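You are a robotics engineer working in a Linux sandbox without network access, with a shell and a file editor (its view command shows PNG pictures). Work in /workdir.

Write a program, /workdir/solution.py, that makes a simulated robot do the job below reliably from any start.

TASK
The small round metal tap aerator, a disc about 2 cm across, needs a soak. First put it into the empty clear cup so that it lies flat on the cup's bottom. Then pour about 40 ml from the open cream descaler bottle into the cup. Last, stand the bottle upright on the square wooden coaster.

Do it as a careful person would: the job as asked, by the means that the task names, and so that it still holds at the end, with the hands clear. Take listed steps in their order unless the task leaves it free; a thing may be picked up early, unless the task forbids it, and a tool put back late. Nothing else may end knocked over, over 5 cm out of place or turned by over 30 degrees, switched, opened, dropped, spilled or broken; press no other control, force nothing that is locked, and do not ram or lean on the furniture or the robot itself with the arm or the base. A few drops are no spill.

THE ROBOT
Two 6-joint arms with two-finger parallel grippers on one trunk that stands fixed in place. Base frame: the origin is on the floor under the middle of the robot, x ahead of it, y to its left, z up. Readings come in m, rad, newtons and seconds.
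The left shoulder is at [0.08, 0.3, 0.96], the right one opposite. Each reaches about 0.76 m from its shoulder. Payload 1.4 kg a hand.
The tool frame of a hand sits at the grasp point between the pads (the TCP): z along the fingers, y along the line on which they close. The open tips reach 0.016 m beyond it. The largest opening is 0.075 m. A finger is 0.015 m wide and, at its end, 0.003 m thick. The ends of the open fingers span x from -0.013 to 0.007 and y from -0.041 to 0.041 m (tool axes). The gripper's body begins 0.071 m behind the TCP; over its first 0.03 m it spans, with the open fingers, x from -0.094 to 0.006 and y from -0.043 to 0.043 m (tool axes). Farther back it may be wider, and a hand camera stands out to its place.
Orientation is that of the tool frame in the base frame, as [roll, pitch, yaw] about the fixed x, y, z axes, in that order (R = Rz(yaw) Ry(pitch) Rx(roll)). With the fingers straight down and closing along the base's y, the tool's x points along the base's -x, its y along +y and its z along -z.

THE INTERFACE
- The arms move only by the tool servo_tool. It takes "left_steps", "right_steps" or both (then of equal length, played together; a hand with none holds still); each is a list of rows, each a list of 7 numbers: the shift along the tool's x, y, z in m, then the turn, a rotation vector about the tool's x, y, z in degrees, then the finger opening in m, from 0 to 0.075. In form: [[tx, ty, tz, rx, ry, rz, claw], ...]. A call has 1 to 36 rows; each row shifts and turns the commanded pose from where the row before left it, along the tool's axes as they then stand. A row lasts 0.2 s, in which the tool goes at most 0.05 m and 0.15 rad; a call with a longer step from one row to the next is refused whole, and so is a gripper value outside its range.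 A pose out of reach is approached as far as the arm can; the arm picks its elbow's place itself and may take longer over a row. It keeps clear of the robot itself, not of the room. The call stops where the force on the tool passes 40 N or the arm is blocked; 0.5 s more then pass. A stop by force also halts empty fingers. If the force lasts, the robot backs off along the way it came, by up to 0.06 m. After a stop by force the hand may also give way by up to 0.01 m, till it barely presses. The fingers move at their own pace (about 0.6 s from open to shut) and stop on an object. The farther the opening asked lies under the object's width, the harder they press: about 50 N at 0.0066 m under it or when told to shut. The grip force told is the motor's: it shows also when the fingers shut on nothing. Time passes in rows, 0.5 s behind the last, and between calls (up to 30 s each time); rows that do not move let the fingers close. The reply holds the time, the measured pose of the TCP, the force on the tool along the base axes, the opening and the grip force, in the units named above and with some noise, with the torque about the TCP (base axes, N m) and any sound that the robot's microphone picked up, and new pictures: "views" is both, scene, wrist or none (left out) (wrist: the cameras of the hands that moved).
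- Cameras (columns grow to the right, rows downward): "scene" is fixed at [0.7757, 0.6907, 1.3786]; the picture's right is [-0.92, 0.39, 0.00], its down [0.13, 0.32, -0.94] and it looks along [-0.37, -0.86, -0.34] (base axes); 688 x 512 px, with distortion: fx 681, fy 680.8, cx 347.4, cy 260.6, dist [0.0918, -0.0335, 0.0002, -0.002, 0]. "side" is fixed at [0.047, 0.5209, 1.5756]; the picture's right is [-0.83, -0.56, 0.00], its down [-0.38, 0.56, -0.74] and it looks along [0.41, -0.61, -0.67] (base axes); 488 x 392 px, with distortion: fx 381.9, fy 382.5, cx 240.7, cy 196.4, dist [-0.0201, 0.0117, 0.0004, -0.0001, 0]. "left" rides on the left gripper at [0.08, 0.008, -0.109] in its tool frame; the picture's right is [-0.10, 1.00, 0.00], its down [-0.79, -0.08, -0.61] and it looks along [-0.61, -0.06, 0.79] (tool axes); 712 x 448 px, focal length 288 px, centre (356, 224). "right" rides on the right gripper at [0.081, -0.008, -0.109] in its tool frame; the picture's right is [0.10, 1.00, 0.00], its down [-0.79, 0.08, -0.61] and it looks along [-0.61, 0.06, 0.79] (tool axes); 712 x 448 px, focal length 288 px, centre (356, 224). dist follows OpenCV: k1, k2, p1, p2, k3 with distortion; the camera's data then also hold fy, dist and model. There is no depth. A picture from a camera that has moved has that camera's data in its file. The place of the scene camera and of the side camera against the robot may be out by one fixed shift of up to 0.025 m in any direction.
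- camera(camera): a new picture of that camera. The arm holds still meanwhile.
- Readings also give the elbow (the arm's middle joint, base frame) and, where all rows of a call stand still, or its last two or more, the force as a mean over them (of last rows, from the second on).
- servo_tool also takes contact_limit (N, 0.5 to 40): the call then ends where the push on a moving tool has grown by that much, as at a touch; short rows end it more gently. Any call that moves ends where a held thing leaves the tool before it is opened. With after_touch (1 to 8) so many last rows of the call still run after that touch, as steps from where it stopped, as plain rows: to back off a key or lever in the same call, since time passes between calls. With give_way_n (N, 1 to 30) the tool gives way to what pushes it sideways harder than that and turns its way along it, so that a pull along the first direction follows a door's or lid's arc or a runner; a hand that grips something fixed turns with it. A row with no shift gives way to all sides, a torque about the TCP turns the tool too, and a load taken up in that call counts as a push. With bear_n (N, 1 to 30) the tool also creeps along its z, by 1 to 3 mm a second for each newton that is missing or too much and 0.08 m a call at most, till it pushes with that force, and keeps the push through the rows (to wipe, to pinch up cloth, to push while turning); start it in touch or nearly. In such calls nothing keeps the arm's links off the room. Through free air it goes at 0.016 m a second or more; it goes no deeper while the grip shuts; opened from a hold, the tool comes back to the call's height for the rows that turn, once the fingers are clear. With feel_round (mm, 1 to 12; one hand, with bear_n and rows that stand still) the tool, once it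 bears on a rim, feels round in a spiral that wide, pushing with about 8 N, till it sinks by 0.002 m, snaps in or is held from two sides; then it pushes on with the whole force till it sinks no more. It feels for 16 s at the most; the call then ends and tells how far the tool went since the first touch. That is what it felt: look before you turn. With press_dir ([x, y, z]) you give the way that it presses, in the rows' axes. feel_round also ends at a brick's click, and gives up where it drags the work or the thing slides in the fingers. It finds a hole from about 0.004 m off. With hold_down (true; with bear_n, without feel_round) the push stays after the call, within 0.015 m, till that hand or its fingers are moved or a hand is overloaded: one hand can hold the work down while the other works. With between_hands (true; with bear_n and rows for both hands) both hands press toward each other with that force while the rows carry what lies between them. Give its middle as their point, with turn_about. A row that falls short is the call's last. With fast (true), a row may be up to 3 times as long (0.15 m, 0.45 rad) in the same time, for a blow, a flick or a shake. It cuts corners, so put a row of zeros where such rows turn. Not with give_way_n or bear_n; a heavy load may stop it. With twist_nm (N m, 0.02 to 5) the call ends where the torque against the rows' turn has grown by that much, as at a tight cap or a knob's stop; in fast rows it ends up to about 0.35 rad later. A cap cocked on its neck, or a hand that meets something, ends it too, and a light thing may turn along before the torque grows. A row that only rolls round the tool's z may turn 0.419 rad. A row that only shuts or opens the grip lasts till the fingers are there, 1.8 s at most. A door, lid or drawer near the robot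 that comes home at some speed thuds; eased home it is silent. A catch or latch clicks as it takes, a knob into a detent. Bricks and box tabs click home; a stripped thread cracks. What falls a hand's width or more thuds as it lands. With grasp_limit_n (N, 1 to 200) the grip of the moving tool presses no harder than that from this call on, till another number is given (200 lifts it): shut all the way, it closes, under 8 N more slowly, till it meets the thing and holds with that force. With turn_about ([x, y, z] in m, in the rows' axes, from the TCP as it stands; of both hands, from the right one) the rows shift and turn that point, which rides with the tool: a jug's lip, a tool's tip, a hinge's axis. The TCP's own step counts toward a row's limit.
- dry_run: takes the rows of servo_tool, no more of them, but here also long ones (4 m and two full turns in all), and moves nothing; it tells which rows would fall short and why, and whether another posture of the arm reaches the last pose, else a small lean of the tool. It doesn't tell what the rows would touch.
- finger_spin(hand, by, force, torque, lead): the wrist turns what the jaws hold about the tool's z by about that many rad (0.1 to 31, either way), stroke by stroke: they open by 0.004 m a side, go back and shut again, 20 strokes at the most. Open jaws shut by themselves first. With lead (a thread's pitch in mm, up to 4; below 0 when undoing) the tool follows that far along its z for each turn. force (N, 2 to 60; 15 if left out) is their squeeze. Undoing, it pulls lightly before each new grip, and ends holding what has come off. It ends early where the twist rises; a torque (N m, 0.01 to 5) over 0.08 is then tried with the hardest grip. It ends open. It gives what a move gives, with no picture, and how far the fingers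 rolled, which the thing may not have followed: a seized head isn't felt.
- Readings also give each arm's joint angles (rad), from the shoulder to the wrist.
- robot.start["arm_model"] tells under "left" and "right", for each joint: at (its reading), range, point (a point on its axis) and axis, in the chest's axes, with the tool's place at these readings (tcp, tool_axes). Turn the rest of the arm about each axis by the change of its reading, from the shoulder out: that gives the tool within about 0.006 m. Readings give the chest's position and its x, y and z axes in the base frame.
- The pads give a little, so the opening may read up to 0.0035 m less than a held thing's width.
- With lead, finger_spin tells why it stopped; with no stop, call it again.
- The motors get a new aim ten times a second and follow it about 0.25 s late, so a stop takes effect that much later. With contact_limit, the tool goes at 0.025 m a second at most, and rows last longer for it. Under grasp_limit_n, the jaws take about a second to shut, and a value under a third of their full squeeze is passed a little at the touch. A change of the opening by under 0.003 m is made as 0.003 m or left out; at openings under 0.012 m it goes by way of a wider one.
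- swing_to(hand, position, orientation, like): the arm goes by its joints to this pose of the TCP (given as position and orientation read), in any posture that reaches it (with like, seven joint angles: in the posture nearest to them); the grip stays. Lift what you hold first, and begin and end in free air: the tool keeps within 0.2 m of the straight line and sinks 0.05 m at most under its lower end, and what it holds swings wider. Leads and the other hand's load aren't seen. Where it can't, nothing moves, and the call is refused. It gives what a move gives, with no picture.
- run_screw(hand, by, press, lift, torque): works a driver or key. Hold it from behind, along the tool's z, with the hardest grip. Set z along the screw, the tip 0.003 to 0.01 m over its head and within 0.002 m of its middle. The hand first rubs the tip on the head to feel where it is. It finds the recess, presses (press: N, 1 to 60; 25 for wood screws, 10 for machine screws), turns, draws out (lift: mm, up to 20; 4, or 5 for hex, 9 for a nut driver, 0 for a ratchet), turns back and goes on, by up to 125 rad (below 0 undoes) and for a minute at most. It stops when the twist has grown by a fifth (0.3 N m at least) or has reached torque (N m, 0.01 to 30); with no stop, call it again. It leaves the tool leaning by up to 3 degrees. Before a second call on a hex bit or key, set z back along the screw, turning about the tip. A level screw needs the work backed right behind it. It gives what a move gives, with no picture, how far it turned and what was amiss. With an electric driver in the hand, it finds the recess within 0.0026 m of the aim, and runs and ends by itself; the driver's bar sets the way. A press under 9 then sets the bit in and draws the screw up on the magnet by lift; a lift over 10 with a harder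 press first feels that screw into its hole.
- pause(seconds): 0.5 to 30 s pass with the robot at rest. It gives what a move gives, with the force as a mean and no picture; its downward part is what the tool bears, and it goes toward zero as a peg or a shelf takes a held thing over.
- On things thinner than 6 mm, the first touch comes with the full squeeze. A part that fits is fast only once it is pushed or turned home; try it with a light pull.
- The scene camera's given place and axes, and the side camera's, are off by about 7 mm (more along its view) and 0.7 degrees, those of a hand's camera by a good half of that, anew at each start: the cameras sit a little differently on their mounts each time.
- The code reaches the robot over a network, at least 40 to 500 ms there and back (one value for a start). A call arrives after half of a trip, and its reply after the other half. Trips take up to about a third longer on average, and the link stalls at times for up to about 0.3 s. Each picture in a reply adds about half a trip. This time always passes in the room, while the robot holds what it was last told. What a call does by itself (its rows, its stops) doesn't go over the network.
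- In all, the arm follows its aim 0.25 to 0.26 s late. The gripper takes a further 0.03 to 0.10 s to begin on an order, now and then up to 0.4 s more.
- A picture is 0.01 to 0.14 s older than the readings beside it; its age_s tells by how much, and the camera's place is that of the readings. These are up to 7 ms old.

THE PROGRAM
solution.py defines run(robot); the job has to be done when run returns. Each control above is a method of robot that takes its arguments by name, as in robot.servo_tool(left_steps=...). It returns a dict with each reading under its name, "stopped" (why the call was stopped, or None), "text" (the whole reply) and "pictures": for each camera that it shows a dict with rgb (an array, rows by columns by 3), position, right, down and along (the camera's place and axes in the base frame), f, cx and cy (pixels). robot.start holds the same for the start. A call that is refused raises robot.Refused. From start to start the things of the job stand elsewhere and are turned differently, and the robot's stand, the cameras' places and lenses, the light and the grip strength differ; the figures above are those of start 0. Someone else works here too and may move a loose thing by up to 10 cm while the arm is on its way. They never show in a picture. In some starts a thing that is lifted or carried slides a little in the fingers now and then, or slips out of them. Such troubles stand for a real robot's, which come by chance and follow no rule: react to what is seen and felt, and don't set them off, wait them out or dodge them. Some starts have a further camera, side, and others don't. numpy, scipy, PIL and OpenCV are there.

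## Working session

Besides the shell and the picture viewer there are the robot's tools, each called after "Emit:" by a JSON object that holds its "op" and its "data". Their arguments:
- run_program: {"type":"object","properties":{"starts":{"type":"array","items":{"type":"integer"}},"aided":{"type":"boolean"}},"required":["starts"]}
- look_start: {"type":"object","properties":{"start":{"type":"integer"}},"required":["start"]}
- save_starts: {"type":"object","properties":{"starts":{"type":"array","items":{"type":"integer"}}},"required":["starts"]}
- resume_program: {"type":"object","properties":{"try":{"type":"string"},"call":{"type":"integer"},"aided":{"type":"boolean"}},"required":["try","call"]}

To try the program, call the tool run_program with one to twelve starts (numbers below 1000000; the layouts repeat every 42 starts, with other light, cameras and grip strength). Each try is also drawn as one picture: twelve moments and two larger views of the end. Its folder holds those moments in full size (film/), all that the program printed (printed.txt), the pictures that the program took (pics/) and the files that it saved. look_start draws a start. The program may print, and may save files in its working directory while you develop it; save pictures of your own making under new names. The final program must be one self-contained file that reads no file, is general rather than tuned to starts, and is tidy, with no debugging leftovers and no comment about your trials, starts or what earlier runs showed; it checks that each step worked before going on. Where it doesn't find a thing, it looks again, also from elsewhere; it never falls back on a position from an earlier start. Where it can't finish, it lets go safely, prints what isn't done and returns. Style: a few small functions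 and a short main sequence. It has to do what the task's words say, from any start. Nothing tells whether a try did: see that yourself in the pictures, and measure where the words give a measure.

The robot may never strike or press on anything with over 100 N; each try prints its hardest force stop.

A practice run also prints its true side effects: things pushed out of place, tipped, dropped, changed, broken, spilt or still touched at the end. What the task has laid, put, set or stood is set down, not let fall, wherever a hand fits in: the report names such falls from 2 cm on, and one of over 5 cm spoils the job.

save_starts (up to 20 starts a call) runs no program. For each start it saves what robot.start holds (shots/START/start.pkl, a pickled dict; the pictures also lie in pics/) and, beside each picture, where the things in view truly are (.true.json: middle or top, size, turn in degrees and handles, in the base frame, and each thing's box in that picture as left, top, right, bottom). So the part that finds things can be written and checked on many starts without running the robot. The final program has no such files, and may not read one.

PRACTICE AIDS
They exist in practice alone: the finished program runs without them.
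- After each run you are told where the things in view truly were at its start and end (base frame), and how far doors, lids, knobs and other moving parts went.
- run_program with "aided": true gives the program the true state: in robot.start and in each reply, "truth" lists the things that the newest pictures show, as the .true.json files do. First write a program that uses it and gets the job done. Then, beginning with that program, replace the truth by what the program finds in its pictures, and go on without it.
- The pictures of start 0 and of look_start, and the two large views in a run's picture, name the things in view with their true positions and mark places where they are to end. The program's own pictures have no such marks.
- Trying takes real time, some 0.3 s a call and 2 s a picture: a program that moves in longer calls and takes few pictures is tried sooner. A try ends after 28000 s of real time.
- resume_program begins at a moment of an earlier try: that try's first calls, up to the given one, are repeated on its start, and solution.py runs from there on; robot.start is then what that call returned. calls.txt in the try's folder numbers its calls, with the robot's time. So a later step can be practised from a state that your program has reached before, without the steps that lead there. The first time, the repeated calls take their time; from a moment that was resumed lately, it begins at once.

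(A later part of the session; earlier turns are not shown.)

```bash
cd /workdir; grep "aerator_in\|MOVED\|touch_down\|PRINT\|Error\|Setback" runs/050*/out.txt | cut -c1-150
```

```text
 23 175.4 aerator_in (0 calls) 1.69 upright 0.05 true tilt 90
 34 199.7 aerator_in (0 calls) 1.40 upright 0.02 true tilt 90
 43 214.3 touch_down (7 calls) left err [ 3.5 -3.7 -0.6] bias [ 1.2  1.4 -4.7]
 51 230.1 aerator_in (0 calls) 1.85 upright 0.00 true tilt 90
 60 250.4 aerator_in (0 calls) 1.31 upright 0.00 true tilt 90
 69 265.0 touch_down (7 calls) left err [ 5.3 -4.3 -0.7] bias [ 1.1  1.7 -5.6]
 77 280.8 aerator_in (0 calls) 1.74 upright 0.06 true tilt 90
 86 301.4 aerator_in (0 calls) 0.82 upright 0.02 true tilt 90
 97 318.4 touch_down (8 calls) left err [ 3.2 -3.3 -0.9] bias [ -0.4   1.6 -10.2]
104 332.8 aerator_in (0 calls) 1.77 upright 0.01 true tilt 90
113 353.4 aerator_in (0 calls) 1.43 upright -0.04 true tilt 90
125 371.7 touch_down (9 calls) left err [ 4.3 -4.7 -1.2] bias [ 0.3  3.7 -7.8]
126 373.2 MOVED aerator [0.456, -0.053, 0.915] [0.451, -0.047, 0.914] 90
133 386.5 aerator_in (0 calls) 1.87 upright -0.05 true tilt 90
143 407.1 aerator_in (0 calls) 1.17 upright -0.03 true tilt 90
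154 423.5 touch_down (9 calls) left err [ 2.7 -3.4 -1. ] bias [-0.3  3.6 -8.3]
155 425.0 MOVED aerator [0.446, -0.047, 0.915] [0.443, -0.043, 0.915] 90
158 432.0 MOVED aerator [0.44, -0.042, 0.917] [0.434, -0.042, 0.914] 90
158 432.0 MOVED cup [0.434, -0.052, 0.933] [0.43, -0.052, 0.93] 0
162 438.1 aerator_in (0 calls) 1.64 upright 0.08 true tilt 90
171 457.5 aerator_in (0 calls) 1.40 upright -0.06 true tilt 90
185 477.3 touch_down (10 calls) left err [ 2.4 -4.9 -3.9] bias [-0.7  2.6 -6.9]
186 478.8 MOVED aerator [0.435, -0.041, 0.915] [0.438, -0.044, 0.915] 91
189 485.8 MOVED aerator [0.435, -0.045, 0.919] [0.426, -0.045, 0.914] 90
189 485.8 MOVED cup [0.424, -0.049, 0.933] [0.419, -0.049, 0.93] 0
193 492.0 aerator_in (0 calls) 1.60 upright 0.09 true tilt 90
203 512.5 aerator_in (0 calls) 1.47 upright -0.08 true tilt 90
214 528.8 touch_down (9 calls) left err [ 1.8 -1.9 -7.7] bias [  1.2   3.9 -12.4]
218 533.9 MOVED aerator [0.426, -0.048, 0.916] [0.42, -0.051, 0.918] 141
219 538.8 MOVED aerator [0.42, -0.051, 0.918] [0.418, -0.05, 0.91] 180
223 545.0 aerator_in (0 calls) 2.30 upright 1.00 true tilt 180
225 553.7 PRINT end {'name': 'tap aerator', 'centre': [0.418, -0.05, 0.91], 'size': [0.022, 0.021, 0.012], 'yaw': -55.0, 'tilt': 180, 'foot_top_z': [0
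```

```bash
cd /workdir; ls; ls src; cat build.sh; wc -l src/*.py
```

```text
__pycache__
arm1.py
build.sh
core.py
dump_aid.py
ed.py
exp1.py
exp2.py
exp3.py
exp4.py
exp5.py
exp6.py
exp7.py
final.py
kin.py
lib.py
lib0.py
model.py
mont.py
pics
poke_exp.py
runs
setw.py
shots
so.sh
solution.py
src
src_bak_1243
src_bak_1430
src_bak_1750
start0
summ.py
surveys.pkl
t1.py
t10.py
t11.py
t12.py
t13.py
t14.py
t15.py
t16.py
t17.py
t18.py
t19.py
t2.py
t20.py
t21.py
t22.py
t23.py
t24.py
t25.py
t26.py
t27.py
t28.py
t29.py
t3.py
t30.py
t31.py
t32.py
t33.py
t34.py
t35.py
t36.py
t37.py
t38.py
t39.py
t4.py
t40.py
t41.py
t42.py
t43.py
t44.py
t45.py
t46.py
t47.py
t48.py
t49.py
t5.py
t50.py
t51.py
t52.py
t53.py
t54.py
t55.py
t56.py
t57.py
t58.py
t59.py
t6.py
t60.py
t61.py
t62.py
t63.py
t64.py
t65.py
t66.py
t67.py
t68.py
t69.py
t7.py
t70.py
t8.py
t9.py
view
vis0.py
a_geo.py
b_plan.py
c_vis.py
d_arm.py
e_find.py
f_job.py
y_aid.py
z_dbg.py
#!/bin/bash
cd /workdir; cat src/[a-f]_*.py > final.py
if [ "$1" = final ]; then cp final.py solution.py; else cat final.py $(ls src/y_aid.py 2>/dev/null) src/z_dbg.py > solution.py; fi
python3 -m py_compile solution.py && wc -l final.py
  133 src/a_geo.py
  239 src/b_plan.py
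  254 src/c_vis.py
  111 src/d_arm.py
  101 src/e_find.py
  435 src/f_job.py
   13 src/y_aid.py
   79 src/z_dbg.py
 1365 total
```

```bash
cd /workdir; cat src/f_job.py
```

```text
# ---------------------------------------------------------------- handling things

WIDE = (0.04, 0.04, 0.035)  # how far a thing may seem to be from where another camera placed it
# Where the left hand looks from, and where it waits: x, y, z, and yaw, tilt and roll in degrees.
LOOKOUTS = {'aslant': (0.331, 0.244, 1.158, -23.7, 33.5, -15), 'steep': (0.406, 0.103, 1.232, 10.4, 49.7, 161),
            'near': (0.3, 0.2, 1.08, -5, 22, 0), 'far': (0.44, 0.16, 1.1, -20, 30, 0),
            'aside': (0.3, 0.33, 1.14, -20, 43, 0)}


class Job:
    """What is known of the bench, and how far the work has come."""

    def __init__(self, robot):
        self.robot = robot
        self.arms = {side: Arm(robot, side) for side in (1, -1)}
        self.places = {}
        self.delivered = False  # whether the aerator is thought to be in the cup
        self.level = CUP_FLOOR
        self.alarms = 0

    def free_arms(self):
        return [arm for arm in self.arms.values() if not arm.holding]

    def other_arm(self, arm):
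        other = self.arms[-arm.side]
        return as_posts(*bulk(other.pose, other.side, OPEN, other.load()))

    def posts(self, arm, *without):
        return np.vstack([obstacles(self.places, *without), self.other_arm(arm)])

    def fixed_views(self):
        return [View(self.robot.camera(camera=name)['pictures'][name]) for name in ('scene', 'side')
                if name in self.robot.start['pictures']]


def lookout(side, kind):
    """A pose high over the bench's edge from which the hand's camera sees the bench."""
    x, y, z, yaw, tilt, roll = LOOKOUTS[kind]
    return pose([x, y * side, z], aim(rad(yaw * side), rad(tilt)) @ about(UP, rad(roll * side)))


def get_ready(job):
    """Raise the hands that hang in front of the bench, drawing them back first."""
    for arm in job.arms.values():
        (_, y, z), R = arm.pose[:3, 3], arm.pose[:3, :3]
        arm.follow([pose([0.25, y, z], R), pose([0.25, y, max(z, 0.98)], R), lookout(arm.side, 'aside')])


def survey(job):
    """Place the things with the fixed cameras and the empty hands' ones, from more places while one is missing."""
    views = []
    for arm in job.free_arms():
        shots = []
        for kind in ('steep', 'aslant'):
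            arm.swing_to(lookout(arm.side, kind))
            shots.append((arm.look(), arm.pose))
        arm.follow([lookout(arm.side, 'aside')])
        arm.camera_offset = arm.camera_offset + camera_offset(shots)[0]
        views += [view for view, _ in shots]
    views += job.fixed_views()
    sought = sorted({*LOOKS, 'pad'} - {arm.holding for arm in job.arms.values()} - {'aerator' * job.delivered})
    found, needed = find_things(views, sought), set(sought) & {'aerator', 'cup', 'bottle', 'coaster'}
    for kind, arm in product(('near', 'far'), job.free_arms()):
        if needed - set(found):
            arm.travel(lookout(arm.side, kind), np.vstack([obstacles(found), job.other_arm(arm)]))
            views.append(arm.look())
            arm.follow([lookout(arm.side, 'aside')])
            found = find_things(views, sought)
    found = {**find_things(views, sorted(needed - set(found) - set(job.places)), SURE / 2), **found}
    job.places.update({name: foot for name, foot in found.items()
                       if name not in job.places or distance(foot, job.places[name]) > 0.03})
    for name in needed - set(job.places):
        raise Setback(f'the {name} is not to be seen')
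    job.places.setdefault('edge', np.array([front_edge(views, min(p[0] for p in job.places.values())), 0, BENCH]))


def glance(job, arm):
    """Make sure, with the cameras that are not on this hand, that nothing large has been moved meanwhile."""
    if job.alarms < 2:
        views = job.fixed_views() + [other.look() for other in job.free_arms() if other is not arm]
        for name, foot in find_things(views, sorted({'cup', 'bottle', 'coaster'} & set(job.places))).items():
            if 0.05 < distance(foot, job.places[name]) < 0.14:
                job.places[name], job.alarms = foot, job.alarms + 1
                raise Setback(f'the {name} has been moved')


def sight(job, arm, name, foot=None, reach=WIDE):
    """The pose of a thing near foot as this hand's camera shows it; raises Setback if it isn't there."""
    foot = job.places[name] + DROOP * UP if foot is None else foot
    seen, clearness = fit(arm.look(past_load=True), name, pose(foot, np.eye(3)), reach)
    if clearness < CLEAR[name]:
        raise Setback(f'the {name} is not where it was')
    job.places[name] = np.r_[seen[:2, 3], job.places[name][2]]
    return seen


def look_closely(job, name):
    """Bring the empty hand that can see a thing best near to it, its fingers shut; gives its arm."""
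    plan = min((plan_watch(job.places, arm.side, name, job.other_arm(arm)) for arm in job.free_arms()),
               key=lambda plan: plan.risk + (job.arms[plan.side].width > 0.03) * 0.2)
    arm = job.arms[plan.side]
    if job.arms[-arm.side].width < 0.03:
        go_home(job, job.arms[-arm.side])
    arm.set_fingers(0)
    arm.travel(plan.put, job.posts(arm))
    return arm


def go_home(job, arm):
    """Take the hand out of the way; what it holds is kept upright."""
    if arm.holding:
        arm.travel(pose([0.36, 0.26 * arm.side, 1.0], np.eye(3)) @ np.linalg.inv(arm.grip), job.posts(arm))
    else:
        arm.travel(lookout(arm.side, 'aside'), job.posts(arm))
        arm.set_fingers(OPEN)


def withdraw(job):
    """Break off whatever the hands were doing, and clear the view of the bench."""
    for arm in sorted(job.arms.values(), key=lambda arm: not arm.holding):
        if arm.holding:
            axis = (arm.pose @ arm.grip)[:3, 2]
            upright = turn(np.cross(axis, UP) / np.sinc(np.arccos(axis[2]) / np.pi)) @ arm.pose[:3, :3]
            arm.follow([pose(arm.pose[:3, 3] + 0.04 * UP, upright)], 0.01, 0.08)
        elif arm.pose[2, 3] < BENCH + 0.15:
            narrow, arm.bias[2] = arm.width < 0.03, DROOP  # narrow fingers may be in the cup
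            arm.set_fingers(arm.width + 0.005 if narrow else OPEN)
            arm.follow([moved(arm.pose, 0.06 * UP) if narrow else backed_off(arm.pose)], 0.01)
    for arm in sorted(job.arms.values(), key=lambda arm: bool(arm.holding)):
        go_home(job, arm)


def take(job, name, hold, plan):
    """Home in on a thing with the hand's camera, grip it and lift it; gives the arm."""
    arm, foot = job.arms[plan.side], job.places[name]
    T = moved(plan.take, -foot)
    way = np.arctan2(T[1, 2], T[0, 2])
    first = backed_off(T) if name == 'aerator' else pose(0.11 * UP - 0.08 * heading(way), aim(way, rad(48)))
    arm.set_fingers(hold.opening)
    arm.travel(arm.within_reach(moved(first, foot), 0.495), job.posts(arm))
    glance(job, arm)
    foot = sight(job, arm, name)[:3, 3]
    if name != 'aerator':
        arm.follow([backed_off(moved(T, foot))])
    arm.settle(backed_off(moved(T, foot), 0.03 if name == 'aerator' else 0.05))
    seen = sight(job, arm, name, foot, 0.012)
    if name == 'aerator':
        arm.touch_down(moved(T, seen[:3, 3]))
        seen = sight(job, arm, name, seen[:3, 3], 0.008)
    else:
        arm.settle(moved(T, seen[:3, 3]), 0.004, 0.01)
    arm.set_fingers(0, grasp_limit_n=hold.squeeze)
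    if not hold.widths[0] < arm.width < hold.widths[1]:
        raise Setback(f'the fingers missed the {name}')
    arm.holding, arm.grip = name, np.linalg.inv(arm.pose) @ seen if name == 'cup' else grip_on(seen, arm.pose)
    foot = job.places.pop(name)
    arm.grip[1, 3], arm.droop = 0, seen[2, 3] - foot[2]
    if name == 'cup':
        job.places.setdefault('home', foot)
    arm.settle(moved(arm.pose, 0.03 * UP - 0.015 * heading(bearing(arm.side, foot))), 0.008, 0.008)
    return arm


def check_grip(arm):
    """See how the bottle now sits in the fingers."""
    seen, clearness = fit(arm.look(), 'held bottle', arm.pose @ arm.grip, (0.012, 0.005, 0.02))
    if clearness < CLEAR['held bottle']:
        raise Setback('the bottle has shifted in the fingers')
    arm.grip = grip_on(seen, arm.pose)


def let_go(arm, opening):
    arm.holding = None
    arm.set_fingers(opening)


def set_down(job, arm, goal, *without):
    """Carry the held thing to goal, lower it until it stands, let go and back off."""
    def over(height):
        return moved(plan_setting(job.places, arm.side, name, arm.grip, goal, *without).put, (arm.droop + height) * UP)

    name = arm.holding
    arm.travel(over(0.04), job.posts(arm, name, *without))
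    glance(job, arm)
    if name == 'bottle':
        check_grip(arm)
    arm.settle(over(0.02), 0.005, 0.01)
    arm.touch_down(over(0))
    foot = (arm.pose @ arm.grip)[:3, 3]
    job.places[name] = np.r_[foot[:2], goal[2]]
    let_go(arm, min(arm.width + 0.025, OPEN))
    arm.bias[2] = DROOP
    arm.follow([backed_off(arm.pose)], 0.015)
    sight(job, arm, name, foot, 0.02)
    go_home(job, arm)


def empty_hands(job, stage):
    """Stand any held thing on a free spot that suits both its hand and the stage that comes next."""
    def trouble(spot):
        setting = plan_setting(job.places, arm.side, arm.holding, arm.grip, spot).risk
        return setting ** 3 + min(stage({**job.places, arm.holding: spot}).risk, 1.5) ** 3 if setting < 1 else 9 + setting

    for arm in job.arms.values():
        if arm.holding:
            set_down(job, arm, min(free_spots(job.places, arm.holding), key=trouble))


def prepare(job, names, *stages):
    """The plan for the first of these stages, after moving aside or nearer those named things that make it hard."""
    empty_hands(job, stages[0])
    for _ in range(4):
        relay = plan_relay(job.places, names, stages) if stages[0](job.places).risk > 0.85 else None
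        if relay is None:
            break
        name, spot, carry = relay
        set_down(job, take(job, name, RELAY[name], carry), spot)
    plan = stages[0](job.places)
    if plan.risk > 1.3:
        raise Setback('there is no clear way to do it')
    return plan


def with_bottle(job, can_go_on):
    """The arm that holds the bottle by its body, if it can go on with that grip."""
    for arm in job.arms.values():
        if arm.holding == 'bottle' and arm.width > BODY.widths[0] and can_go_on(arm):
            return arm


# ---------------------------------------------------------------- the aerator

def reach_in(job, arm, R, point, height):
    """Bring a point of the tool, with these axes, to this height over the cup's foot; gives the cup's pose."""
    T, back = pose(-R @ point, R), -heading(np.arctan2(R[1, 2], R[0, 2]))
    arm.travel(moved(T, job.places['cup'] + 0.09 * UP + 0.03 * back), job.posts(arm))
    cup = sight(job, arm, 'cup')
    arm.settle(moved(T, cup[:3, 3] + height * UP + 0.006 * back))
    return sight(job, arm, 'cup', cup[:3, 3], 0.012)


def insert_aerator(job):
    """Pinch the aerator, lower it as deep into the cup as the hand fits, and let go."""
    job.delivered = False
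    plan = prepare(job, RELAY, plan_insertion, plan_return, plan_pouring)
    arm, R = take(job, 'aerator', PINCH, plan), plan.put[:3, :3]
    job.delivered, middle = True, (arm.grip @ [0, 0, 0.006, 1])[:3]
    cup = reach_in(job, arm, R, middle, 0.075)
    ahead, deepest = heading(np.arctan2(R[1, 2], R[0, 2])), np.interp(np.arccos(-R[2, 2]), rad([23, 34]), [0.037, 0.044])
    for height, far in ((0.058, 0.004), (deepest, 0.007)):
        arm.settle(pose((cup @ [0, 0, height, 1])[:3] + far * ahead - R @ middle, R), 0.0025, 0.006)
    let_go(arm, arm.width + 0.005)
    arm.set_fingers(0)
    arm.bias[2] = max(arm.bias[2], DROOP)
    arm.follow([moved(arm.pose, 0.055 * UP)], 0.007)


def lies_flat(job):
    """Look through the cup's wall: whether the aerator lies flat in it or stands on its edge."""
    arm = look_closely(job, 'cup')
    seen, clearness = aerator_in(arm.look(), sight(job, arm, 'cup'))
    go_home(job, arm)
    job.places.pop('aerator', None)
    job.delivered = bool(clearness > CLEAR['aerator in cup'])
    if not job.delivered:
        raise Setback('the aerator is not seen in the cup')
    return seen[2, 2] > 0.7


def topple_aerator(job):
    """Set the shut fingers on the standing aerator and draw it over toward the middle of the cup."""
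    plan = prepare(job, RELAY, plan_insertion, plan_return)
    arm, R, tip = job.arms[plan.side], plan.put[:3, :3], np.array([0.004, 0, 0.016])
    arm.set_fingers(0)
    cup = reach_in(job, arm, R, tip, 0.062)
    seen = aerator_in(arm.look(), cup)[0]
    if seen[2, 2] < 0.7:
        middle = (seen @ [0, 0, 0.006, 1])[:3]
        inward = seen[:3, 2] * np.sign(seen[:3, 2] @ (cup[:3, 3] - middle))
        top = pose(middle + 0.0107 * cup[:3, 2] + 0.002 * inward - R @ tip, R)
        arm.settle(moved(top, 0.018 * UP), 0.0025, 0.006)
        arm.touch_down(top)
        start = arm.pose
        for far in np.arange(0.01, 0.04, 0.005):
            if (arm.pose - start)[:3, 3] @ inward < 0.012:
                arm.follow([moved(start, far * inward)], 0.005)
    arm.bias[2] = DROOP
    arm.follow([moved(arm.pose, 0.012 * UP), pose(cup[:3, 3] + 0.085 * UP - R @ tip, R)], 0.006)


def put_aerator_in_cup(job):
    """The cup is fetched nearer for this where the hand could not reach into it steeply, and is then put back."""
    empty_hands(job, plan_insertion)
    for _ in range(10):
        if 'aerator' in job.places and distance(job.places['aerator'], job.places['cup']) > 0.03:
            insert_aerator(job)
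        elif not lies_flat(job):
            topple_aerator(job)
        elif cup_is_away(job.places):
            plan = prepare(job, ['bottle'], plan_return, plan_pouring)
            goal = return_spot(job.places)
            set_down(job, take(job, 'cup', RIM, plan), goal)
        else:
            job.places.pop('home', None)
            return
    raise Setback('the aerator will not lie flat')


# ---------------------------------------------------------------- the descaler

def lip_error(view, bottle, cup, seen):
    """How far the mouth is from where the pouring hand takes it to be; view shows that hand's cup at seen."""
    guess = moved(bottle @ pose(0.118 * UP, np.eye(3)), (seen @ [0, 0, 0.06, 1])[:3] - 0.06 * UP - cup)
    mouth, clearness = fit(view, 'mouth', guess, 0.03)
    ray, error = guess[:3, 3] - view.eye, (mouth - guess)[:3, 3]
    if clearness < CLEAR['mouth'] or -ray @ guess[:3, 2] < 0.55 * np.linalg.norm(ray):  # it has to face the camera
        return np.zeros(3)
    return (error - ray * (error @ ray) / (ray @ ray)).clip(-0.01, [0.01, 0.01, 0.003])


def dose(job, arm, watcher, gauge, tipped):
    """Tip the bottle bit by bit while the other hand's camera reads the level; each reading limits the tipping."""
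    def enough(tip):
        return tip + (DOSE - millilitres(job.level)) / FLOW

    tip, limit, dry = 60, 98, job.level
    for _ in range(4):
        start = max(job.level, 0.01)
        while True:
            clock = arm.clock
            arm.follow([tipped(tip)], swing=0.03)
            arm.bias += 0.25 * (tipped(tip) - arm.pose)[:3, 3] * (tip < 75)
            job.level = gauge.level(watcher.look())
            limit = min(limit, enough(tip) - 0.15) if job.level > start else limit  # a churning surface reads low
            if tip > limit - 0.1:
                break
            tip = min(tip + min(arm.clock - clock, 1.5) * (0.3 if job.level > dry else 1 if tip > 66 else 2), limit)
        arm.follow([moved(tipped(tip - 10), 0.008 * UP)], swing=0.06)  # the hand sinks as it turns back
        for _ in range(3):
            job.robot.pause(seconds=2.5)
            job.level = gauge.level(watcher.look())
        if millilitres(job.level) >= DOSE - 3:
            return arm.follow([moved(tipped(55), 0.008 * UP)], swing=0.06)
        tip, limit = tip - 1.5, min(enough(tip) + 0.1, 98)
    raise Setback('too little has come out of the bottle')


def pour_descaler(job):
    if millilitres(job.level) >= DOSE - 3:
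        return
    arm = with_bottle(job, lambda arm: pours(job.places, arm.side, arm.grip)[0].risk < 0.85)
    if not arm:
        prepare(job, ['bottle'], plan_pouring)
        arm = take(job, 'bottle', BODY, plan_pouring(job.places, watched=True))
    check_grip(arm)
    pour, watch = plan_watched_pour(job.places, arm.side, arm.grip)
    cup, watcher = job.places['cup'] + DROOP * UP, job.arms[watch.side]

    def tipped(tip):
        return pour_poses(cup, arm.grip, pour.yaw, pour.swing, np.array(tip))

    arm.travel(tipped(0), job.posts(arm))
    arm.follow([tipped(15)], 0.01, 0.06)
    arm.settle(tipped(30), 0.006, 0.01)
    check_grip(arm)
    cup = (sight(job, arm, 'cup') @ [0, 0, 0.06, 1])[:3] - 0.06 * UP
    arm.follow([tipped(42)], 0.01, 0.06)
    arm.settle(tipped(55), 0.004, 0.01)
    watcher.set_fingers(0)
    watcher.travel(watch.put, job.posts(watcher))
    job.robot.pause(seconds=2)
    seen, view = sight(job, watcher, 'cup'), watcher.look()
    cup = cup - lip_error(view, arm.pose @ arm.grip, cup, seen)
    arm.settle(tipped(55), 0.004, 0.01)
    dose(job, arm, watcher, Gauge(view, seen, job.level), tipped)
    go_home(job, watcher)
    arm.follow([tipped(tip) for tip in (42, 30, 15, 0)], 0.01, 0.06)


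def stands_on_coaster(job):
    """Look whether the bottle stands upright with its whole foot on the coaster."""
    arm = look_closely(job, 'bottle')
    bottle, view = sight(job, arm, 'bottle'), arm.look()
    view.hide(drawn(view, 'bottle', bottle[None])[0])
    coaster, clearness = fit(view, 'coaster', moved(bottle, -0.012 * UP), (0.04, 0.04, 0.006))
    go_home(job, arm)
    offset = np.linalg.solve(coaster, bottle)
    return clearness > CLEAR['coaster'] and abs(offset[:2, 3]).max() < 0.02 and bottle[2, 2] > np.cos(rad(12))


def stand_bottle_on_coaster(job):
    def top():
        return job.places['coaster'] + 0.012 * UP

    def can_reach(arm):
        return plan_setting(job.places, arm.side, 'bottle', arm.grip, top(), 'coaster').risk < 0.9

    for _ in range(3):
        if 'bottle' in job.places and distance(job.places['bottle'], top()) < 0.05 and stands_on_coaster(job):
            return
        arm = with_bottle(job, can_reach) or take(job, 'bottle', BODY, prepare(job, ['bottle'], plan_standing))
        arm.travel(plan_watch(job.places, arm.side, 'coaster', job.other_arm(arm), arm.load()).put, job.posts(arm))
        sight(job, arm, 'coaster')
        set_down(job, arm, top(), 'coaster')
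    raise Setback('the bottle will not stand on the coaster')


# ---------------------------------------------------------------- the job

def give_up(job, steps):
    """Stand down what is held, take the hands away and tell what is left."""
    try:
        withdraw(job)
        empty_hands(job, lambda places: Plan(0, 0, None, None))
    except (Setback, job.robot.Refused) as setback:
        print('Could not clear up:', setback)
    print('Not done:', ', '.join(step.__name__.replace('_', ' ') for step in steps))


def run(robot):
    job = Job(robot)
    steps = [put_aerator_in_cup, pour_descaler, stand_bottle_on_coaster]
    for attempt in range(10):
        try:
            withdraw(job) if attempt else get_ready(job)
            survey(job)
            while steps:
                steps[0](job)
                steps.pop(0)
            return
        except (Setback, robot.Refused) as setback:
            print('Taking a fresh look, since', setback)
    give_up(job, steps)
```

```bash
cd /workdir; cat src/a_geo.py src/b_plan.py
```

```text
"""Put the aerator into the cup, pour 40 ml of descaler over it and stand the bottle on the coaster."""
import re
from collections import namedtuple
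from itertools import product

import cv2
import numpy as np
from scipy import ndimage
from scipy.optimize import least_squares
from scipy.spatial.transform import Rotation

rad = np.radians
UP = np.array([0, 0, 1.0])
BENCH = 0.9
OPEN = 0.075
CUP_FLOOR = 0.004
DOSE = 40
FLOW = 9.5  # ml that leave the bottle for each further degree of tipping


class Setback(Exception):
    """A step did not work as planned."""


# ---------------------------------------------------------------- geometry

def turn(vector):
    vector = np.array(vector, float)
    return Rotation.from_rotvec(vector.reshape(-1, 3)).as_matrix().reshape(vector.shape[:-1] + (3, 3))


def about(axis, angle):
    return turn(np.asarray(angle)[..., None] * np.asarray(axis))


def rotation_vector(R):
    return Rotation.from_matrix(R).as_rotvec()


def pose(p, R):
    T = np.zeros(np.broadcast_shapes(np.shape(p)[:-1], R.shape[:-2]) + (4, 4))
    T[..., :3, :3], T[..., :3, 3], T[..., 3, 3] = R, p, 1
    return T


def moved(T, shift):
    return pose(T[..., :3, 3] + shift, T[..., :3, :3])


def carried(T, points):
    return points @ np.swapaxes(T[..., :3, :3], -1, -2) + T[..., None, :3, 3]


def heading(yaw):
    return np.stack([np.cos(yaw), np.sin(yaw), 0 * yaw], -1)


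def aim(yaw, tilt):
    """Tool axes with the fingers tilted from straight down toward the given heading."""
    return about(UP, yaw) @ about([0, 1, 0], np.pi - np.asarray(tilt))


def between(A, B, count):
    """Evenly spaced poses after A, up to B."""
    part = np.arange(1, count + 1)[:, None] / count
    swing = rotation_vector(A[:3, :3].T @ B[:3, :3])
    return pose(A[:3, 3] + part * (B - A)[:3, 3], A[:3, :3] @ turn(part * swing))


def shoulder(side):
    return np.array([0.06, 0.3 * side, 0.96])


def bearing(side, p):
    return np.arctan2(*(p - shoulder(side))[1::-1])


# ---------------------------------------------------------------- the arm's reach and bulk

UPPER_ARM, FOREARM = 0.264, 0.2522
JOINT_LOW = np.array([-2.5, -1.5, -1.0, -1.536, -1.536, -2.06])
JOINT_HIGH = np.array([2.5, 2.05, 3.05, 1.536, 1.536, 2.06])
# Balls (x, y, z, radius) in tool axes; a finger's y counts from its pad.
FINGER = np.array([[-3, 1, 8, 8], [-8, 2, -12, 11], [-6, 8, -38, 13], [-32, 6, -38, 14],
                   [-70, 8, -58, 17], [-15, 12, -60, 17]]) / 1000
HAND = np.array([[80, 0, -109, 18], [45, 0, -120, 12], [-15, 25, -85, 24], [-15, -25, -85, 24],
                 [-73, 25, -85, 24], [-73, -25, -85, 24], [-44, 0, -130, 40], [-44, 0, -180, 45],
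                 [-85, 0, -170, 40]]) / 1000


def posture(T, side):
    """Joint angles for tool poses, the span from shoulder to wrist, and points along the arm."""
    R = T[..., :3, :3]
    centre = T[..., :3, 3] - R @ [0.044, 0, 0.1663] - shoulder(side)
    yaw = np.arctan2(centre[..., 1], centre[..., 0])
    M = about(UP, -yaw) @ R
    pitch = np.arctan2(M[..., 0, 2], M[..., 2, 2]) % (2 * np.pi)
    out = np.hypot(centre[..., 0], centre[..., 1]) - 0.02 - 0.074 * np.sin(pitch)
    up = centre[..., 2] - 0.074 * np.cos(pitch)
    span = np.hypot(out, up)
    bend = np.arccos(np.clip((span ** 2 - UPPER_ARM ** 2 - FOREARM ** 2) / (2 * UPPER_ARM * FOREARM), -1, 1))
    lean = np.arctan2(out, up) - np.arctan2(FOREARM * np.sin(bend), UPPER_ARM + FOREARM * np.cos(bend))
    joints = np.stack([yaw, lean, bend + 0.24, pitch - lean - bend - 0.24, np.arcsin(M[..., 1, 2].clip(-1, 1)),
                       np.arctan2(M[..., 1, 0], M[..., 1, 1])], -1)
    part = np.linspace(0, 1, 5)
    radial = 0.02 + np.multiply.outer(UPPER_ARM * np.sin(lean), 1 - part) + np.multiply.outer(out, part)
    height = np.multiply.outer(UPPER_ARM * np.cos(lean), 1 - part) + np.multiply.outer(up, part)
    return joints, span, shoulder(side) + radial[..., None] * heading(yaw)[..., None, :] + height[..., None] * UP


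def bulk(T, side, opening, load=()):
    """Centres and radii of balls that stand for the hand (its camera first), its load and the forearm."""
    finger = FINGER + [0, opening / 2, 0, 0]
    balls = np.vstack([HAND, finger, finger * [1, -1, 1, 1], np.reshape(load, (-1, 4))])
    return np.concatenate([carried(T, balls[:, :3]), posture(T, side)[2]], -2), np.r_[balls[:, 3], [0.042] * 5]


def gap(centres, radii, posts):
    """The least room between balls and upright posts (x, y, radius, bottom, top); height counts double."""
    x, y, z = np.moveaxis(centres[..., None, :], -1, 0)
    aside = np.hypot(x - posts[:, 0], y - posts[:, 1]) - posts[:, 2] - radii[:, None]
    above = 2 * (np.maximum(z - posts[:, 4], posts[:, 3] - z) - radii[:, None])
    return np.maximum(aside, above).min((-1, -2))


def risk(T, side, posts, opening=OPEN, load=()):
    """How near tool poses come to a collision or to the arm's limits: 0 is at ease, from 1 on it can't be done."""
    joints, span, _ = posture(T, side)
    centres, radii = bulk(T, side, opening, load)
    return np.max([1 - gap(centres, radii, posts) / 0.035,
                   1 - (centres[..., 0, 2] - BENCH - 0.014) / 0.02,
                   1 - np.minimum(joints - JOINT_LOW, JOINT_HIGH - joints).min(-1) / 0.15,
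                   (span - 0.48) / 0.036, 0 * span], 0)


# ---------------------------------------------------------------- planning

# The room that each thing takes, as posts (radius, bottom, top) over its foot.
# 'home' is where the cup has to return to, and 'edge' is a point of the bench's front edge.
ROOM = {'aerator': [(0.011, 0, 0.012)], 'cup': [(0.03, 0, 0.06)], 'bottle': [(0.03, 0, 0.105), (0.019, 0, 0.13)],
        'coaster': [(0.055, 0, 0.012)], 'cap': [(0.021, 0, 0.02)], 'home': [(0.04, 0, 0)], 'edge': [],
        'pad': [(0.033, 0, 0.012), (0.019, 0, 0.055)], 'pad end': [(0.033, 0, 0.012), (0.019, 0, 0.055)],
        'sprayer': [(0.062, 0, 0.17), (0.035, 0, 0.26), (0.11, 0.19, 0.21)]}
# Ways to hold a thing: tilts of the fingers, and for each the TCP's height over the foot and distance short of the axis.
Hold = namedtuple('Hold', 'tilts height short opening squeeze widths')
PINCH = Hold(np.arange(20, 56, 2.5), 0.019, np.linspace(0.002, 0.007, 15), 0.045, 20, (0.009, 0.025))
IN_CUP = Hold(np.arange(20, 33, 2.5), 0.052, 0, 0.03, 0, None)
NECK = Hold(np.arange(60, 97, 4), 0.122, 0.003, 0.065, 40, (0.032, 0.042))
BODY = Hold(np.arange(62, 79, 4), [0.06, 0.061, 0.067, 0.075, 0.084], 0.002, OPEN, 40, (0.053, 0.064))
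RIM = Hold(np.arange(42, 71, 4), [0.046] * 5 + [0.05, 0.056, 0.059], [0.002] * 7 + [0.008], OPEN, 10, (0.05, 0.062))
RELAY = {'aerator': PINCH, 'bottle': NECK, 'cup': RIM}
YAWS = rad(np.arange(-60, 61, 7.5))
Plan = namedtuple('Plan', 'risk side take put')
Pour = namedtuple('Pour', 'risk yaw swing poses')


def distance(a, b):
    return np.linalg.norm((a - b)[..., :2], axis=-1)


def obstacles(places, *without):
    trunk, without = [0, 0, 0.1, 0, 1.0], without + ('home',) * ('cup' in without)
    return np.array([trunk] + [[*p[:2], r, p[2] + low, p[2] + high] for name, p in places.items()
                               if name not in without for r, low, high in ROOM[name]])


def as_posts(centres, radii):
    z = centres[..., 2]
    return np.stack([centres[..., 0], centres[..., 1], radii + 0 * z, z - radii, z + radii], -1).reshape(-1, 5)


def backed_off(T, far=0.07):
    return moved(T, -far * T[..., :3, 2])


def load_balls(name, grip):
    heights = {'aerator': [0.006], 'cup': [0.03], 'bottle': [0.025, 0.06, 0.1]}[name]
    return [[*(grip @ [0, 0, z, 1])[:3], ROOM[name][0][0]] for z in heights]


def blindness(T, target, posts, parts=(0.15, 0.9)):
    """How near the posts come to (these parts of) the lines of sight from hands at T to the target; 1 is a touch."""
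    eye, part = carried(T, HAND[:1, :3]), np.linspace(*parts, 8)
    return 1 - gap(eye + part[:, None] * (target - eye), 0.012 * part, posts) / 0.02


def holds(side, foot, hold, posts, toward=None):
    """Tool poses, by tilt and yaw, to hold a thing that stands at foot, and the risks of going there."""
    yaws = bearing(side, foot if toward is None else toward) + YAWS
    height, short = (np.reshape(value, (-1, 1, 1)) for value in (hold.height, hold.short))
    T = pose(foot + height * UP - short * heading(yaws), aim(yaws, rad(hold.tilts)[:, None]))
    way = np.stack([backed_off(T, far) for far in (0, 0.035, 0.07)])
    risks = np.maximum(risk(way, side, posts, hold.opening), 0.8 * blindness(way, foot + 0.008 * UP, posts))
    return T, risks.max(0) + 0.1 * YAWS ** 2


def by_tilt(T, risks):
    """The best of these poses for each tilt, and their risks."""
    return T[np.arange(len(T)), risks.argmin(1)], risks.min(1)


def pour_poses(cup, grip, yaw, swing, tips):
    """Tool poses that tip the bottle, held at grip in tool axes, toward yaw + swing with its lip over the cup."""
    way = heading(yaw + swing)
    tipped = about(np.cross(UP, way), rad(tips))
    height = np.interp(tips, [0, 30, 55, 65, 75, 85], [0.17, 0.14, 0.106, 0.098, 0.092, 0.09]) + 0.014 * (abs(swing) - 0.9)
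    short = np.interp(tips, [0, 30, 55, 72], [0.075, 0.045, 0.011, 0.001])
    lip = cup + height[..., None] * UP - short[..., None] * way
    foot = lip - (tipped @ (0.017 * way + 0.13 * UP)[..., None])[..., 0]
    return pose(foot, tipped @ about(UP, yaw)) @ np.linalg.inv(grip)


def grip_on(thing, T):
    """The pose of a round thing in the axes of the tool at T, spun so that its x points away from the hand."""
    grip = np.linalg.inv(T) @ thing
    return grip @ pose(0 * UP, about(UP, np.arctan2(grip[2, 1], grip[2, 0])))


def pours(places, side, grip):
    """Ways to tip the held bottle, best first; the more it tips forward, the farther the stream is from the fingers."""
    cup = places['cup']
    yaw, swing = np.array(list(product(bearing(side, cup) + YAWS, rad([-70, -60, -50, 50, 60, 70])))).T
    T = pour_poses(cup, grip, yaw, swing, np.array([0, 30, 55, 75, 95.0])[:, None])
    risks = risk(T, side, obstacles(places, 'cup', 'bottle', 'aerator'), 0.06, load_balls('bottle', grip)).max(0)
    risks += 0.4 * (abs(swing) - rad(50)) + 0.02 * abs(yaw - bearing(side, cup))
    return [Pour(risks[i], yaw[i], swing[i], T[2:, i]) for i in risks.argsort()]


def plan_carry(places, name, hold, goal, *without):
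    """The best hand and pose to take a thing and stand it at goal; the cup is not to be turned on the way."""
    plans, toward = [], (places[name] + goal) / 2 if name == 'cup' else None
    for side in (1, -1):
        T, taking = holds(side, places[name], hold, obstacles(places, name), toward)
        putting = holds(side, goal, hold, obstacles(places, name, *without), toward)[1]
        take, risks = by_tilt(T, (taking ** 4 + (putting if name == 'cup' else putting.min(1)[:, None]) ** 4) ** 0.25)
        best = (risks + 0.002 * hold.tilts).argmin()
        plans.append(Plan(risks[best], side, take[best], None))
    return min(plans, key=lambda plan: plan.risk)


def plan_setting(places, side, name, grip, goal, *without):
    """The best pose to stand a held thing at goal."""
    spins = YAWS / 10 if name == 'cup' else bearing(side, goal) + YAWS
    T = pose(goal, about(UP, spins)) @ np.linalg.inv(grip)
    way = np.stack([T, moved(T, 0.03 * UP), backed_off(T)])
    risks = risk(way, side, obstacles(places, name, *without)).max(0) + 0.1 * YAWS ** 2
    return Plan(risks.min(), side, None, T[risks.argmin()])


def plan_insertion(places):
    """The best hand and poses to take the aerator, if it is on the bench, and to reach steeply into the cup."""
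    plans = []
    for side in (1, -1):
        put, putting = by_tilt(*holds(side, places['cup'], IN_CUP, obstacles(places, 'aerator', 'cup')))
        take, taking = [None], np.zeros((1, 1))
        if 'aerator' in places:
            take, taking = by_tilt(*holds(side, places['aerator'], PINCH, obstacles(places, 'aerator')))
            slant = abs(IN_CUP.tilts - PINCH.tilts[:, None] - 2.5)  # the hand sags a little more in the air
            taking = taking[:, None] ** 3 + (slant / 14) ** 3
        risks = (taking + putting ** 3) ** (1 / 3)
        i, j = np.unravel_index((risks + 0.015 * IN_CUP.tilts).argmin(), risks.shape)
        plans.append(Plan(risks[i, j], side, take[i], put[j]))
    return min(plans, key=lambda plan: plan.risk)


def plan_pouring(places, watched=False):
    """The best hand and pose to take the bottle for the pour, and if it can, to stand it on the coaster."""
    plans, places = [], {**places, 'cup': return_spot(places) if cup_is_away(places) else places['cup']}
    for side in (1, -1):
        take, taking = by_tilt(*holds(side, places['bottle'], BODY, obstacles(places, 'bottle')))
        putting = holds(side, places['coaster'] + 0.012 * UP, BODY, obstacles(places, 'bottle', 'coaster'))[1].min(1)
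        for i in np.flatnonzero(taking < 1.2):
            grip, watching = grip_on(pose(places['bottle'], np.eye(3)), take[i]), 0
            pour = pours(places, side, grip)[0]
            if watched:
                pour, watch = plan_watched_pour({k: p for k, p in places.items() if k != 'bottle'}, side, grip)
                watching = 0.8 * watch.risk ** 2
            cubes = taking[i] ** 3 + (1.2 * pour.risk) ** 3 + min(putting[i], 0.7) ** 3
            plans.append(Plan((cubes + watching + 0.05 * (i - 1.5) ** 2) ** (1 / 3), side, take[i], None))
    return min(plans, key=lambda plan: plan.risk, default=Plan(3, 0, None, None))


def plan_standing(places):
    return plan_carry(places, 'bottle', BODY, places['coaster'] + 0.012 * UP, 'coaster')


def return_spot(places):
    """The cup's own place, or one a little nearer if that is far for both arms."""
    home = places.get('home', places['cup'])
    nearest = min((shoulder(1), shoulder(-1)), key=lambda p: distance(p, home))
    far = distance(home, nearest)
    spots = home - np.outer([0, 0.5, 1], (home - nearest) * [1, 1, 0] / far * np.clip(far - 0.7, 0.02, 0.032))
    room = gap(spots[:, None], np.array([0.03]), obstacles(places, 'cup'))
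    return spots[(room.clip(max=0.02) - distance(spots, nearest).clip(0.64) / 2).argmax()]


def cup_is_away(places):
    cup = places['cup']
    return distance(cup, places.get('home', cup)) > 0.032 and distance(cup, return_spot(places)) > 0.01


def plan_return(places):
    return plan_carry(places, 'cup', RIM, return_spot(places))


def free_spots(places, name):
    """Places on the bare bench among and before the known things, well clear of each and of the edge."""
    hull = cv2.convexHull(np.float32([[x, p[1]] for p in places.values() for x in (p[0], 0)]))
    rows = np.arange(max(places['edge'][0] + 0.055, 0.36), 0.8, 0.03)
    spots = np.array([[x, y, BENCH] for x, y in product(rows, np.arange(-0.36, 0.36, 0.03))
                      if cv2.pointPolygonTest(hull, (x, y), True) > 0])
    return spots[gap(spots[:, None], np.array([ROOM[name][0][0]]), obstacles(places, name)) > 0.03]


def plan_relay(places, names, stages):
    """The move of one of the named things to a free spot that most eases the stages, or None if none is worth it."""
    def trouble(layout):
        return sum(np.log1p(stage(layout).risk ** 3) for stage in stages)

    best, least = None, trouble(places) - 0.1
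    for name in set(names) & set(places):
        for spot in free_spots(places, name):
            plan, layout = plan_carry(places, name, RELAY[name], spot), {**places, name: spot}
            cost = plan.risk ** 3 / 4 + distance(spot, places[name]) / 3
            if name == 'cup':
                layout.setdefault('home', places['cup'])
            if plan.risk < 1.1 and cost < least:
                cost += trouble(layout)
                if cost < least:
                    best, least = (name, spot, plan), cost
    return best


def plan_watch(places, side, name, other, load=()):
    """A pose, clear of the other arm, from which this hand's camera sees a thing past its shut fingers and load."""
    tilt, lift, askance = (37, 0.07, 0.55) if load else (48, 0.03, 0.45)
    way, aside, far = np.array(list(product(bearing(side, places[name]) + np.arange(-1.2, 1.3, 0.15),
                                            [-askance, askance], [0.2, 0.24, 0.28, 0.33, 0.4]))).T
    eye = places[name] - far[:, None] * heading(way) + (lift + 0.33 * far[:, None]) * UP
    R = aim(way + aside, rad(tilt))
    T = pose(eye - R @ HAND[0, :3], R)
    things, middle = obstacles(places, name), places[name] + 0.4 * ROOM[name][0][2] * UP
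    risks = np.max([risk(T, side, obstacles(places), 0, load), 1.5 - gap(*bulk(T, side, 0), other) / 0.06,
                    blindness(T, middle, np.vstack([other, things]), (0.2, 0.85)),
                    0.55 * blindness(T, middle, things, (1.1, 1.4)).clip(max=1)], 0)
    risks = risks ** 2 + 2.5 * abs(far - 0.2 - 0.04 * bool(load))
    return Plan(risks.min(), side, None, T[risks.argmin()])


def plan_watched_pour(places, side, grip):
    """The pour and the other hand's place to watch it from that go best together."""
    load = load_balls('bottle', grip)
    ways = pours(places, side, grip)
    pairs = [(pour, plan_watch(places, -side, 'cup', as_posts(*bulk(pour.poses, side, 0.06, load))))
             for pour in ways[:1] + [pour for pour in ways[1:40] if pour.risk < 0.9]]
    return min(pairs, key=lambda pair: pair[0].risk ** 2 + pair[0].risk / 3 + pair[1].risk)


def plan_way(start, goal, side, posts, opening, load):
    """Poses to pass from start to goal: each end is raised and drawn back as far as is best."""
    def detours(T):
        back = -heading(bearing(side, T[:3, 3]))
        return [moved(T, up * UP + far * back) for up, far in product([0, 0.04, 0.09, 0.15], [0, 0.06, 0.14])]

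    def cost(A, B):
        risks = risk(between(A, B, 12), side, posts, opening, load)
        return (risks ** 4).mean() + risks.max() ** 4 + np.linalg.norm((B - A)[:3, 3])

    outs = [(cost(start, A), A) for A in detours(start)]
    ins = [(cost(goal, B), B) for B in detours(goal)]
    _, A, B = min(((a + b + cost(A, B), A, B) for (a, A), (b, B) in product(outs, ins)), key=lambda way: way[0])
    return [A, B, goal]
```

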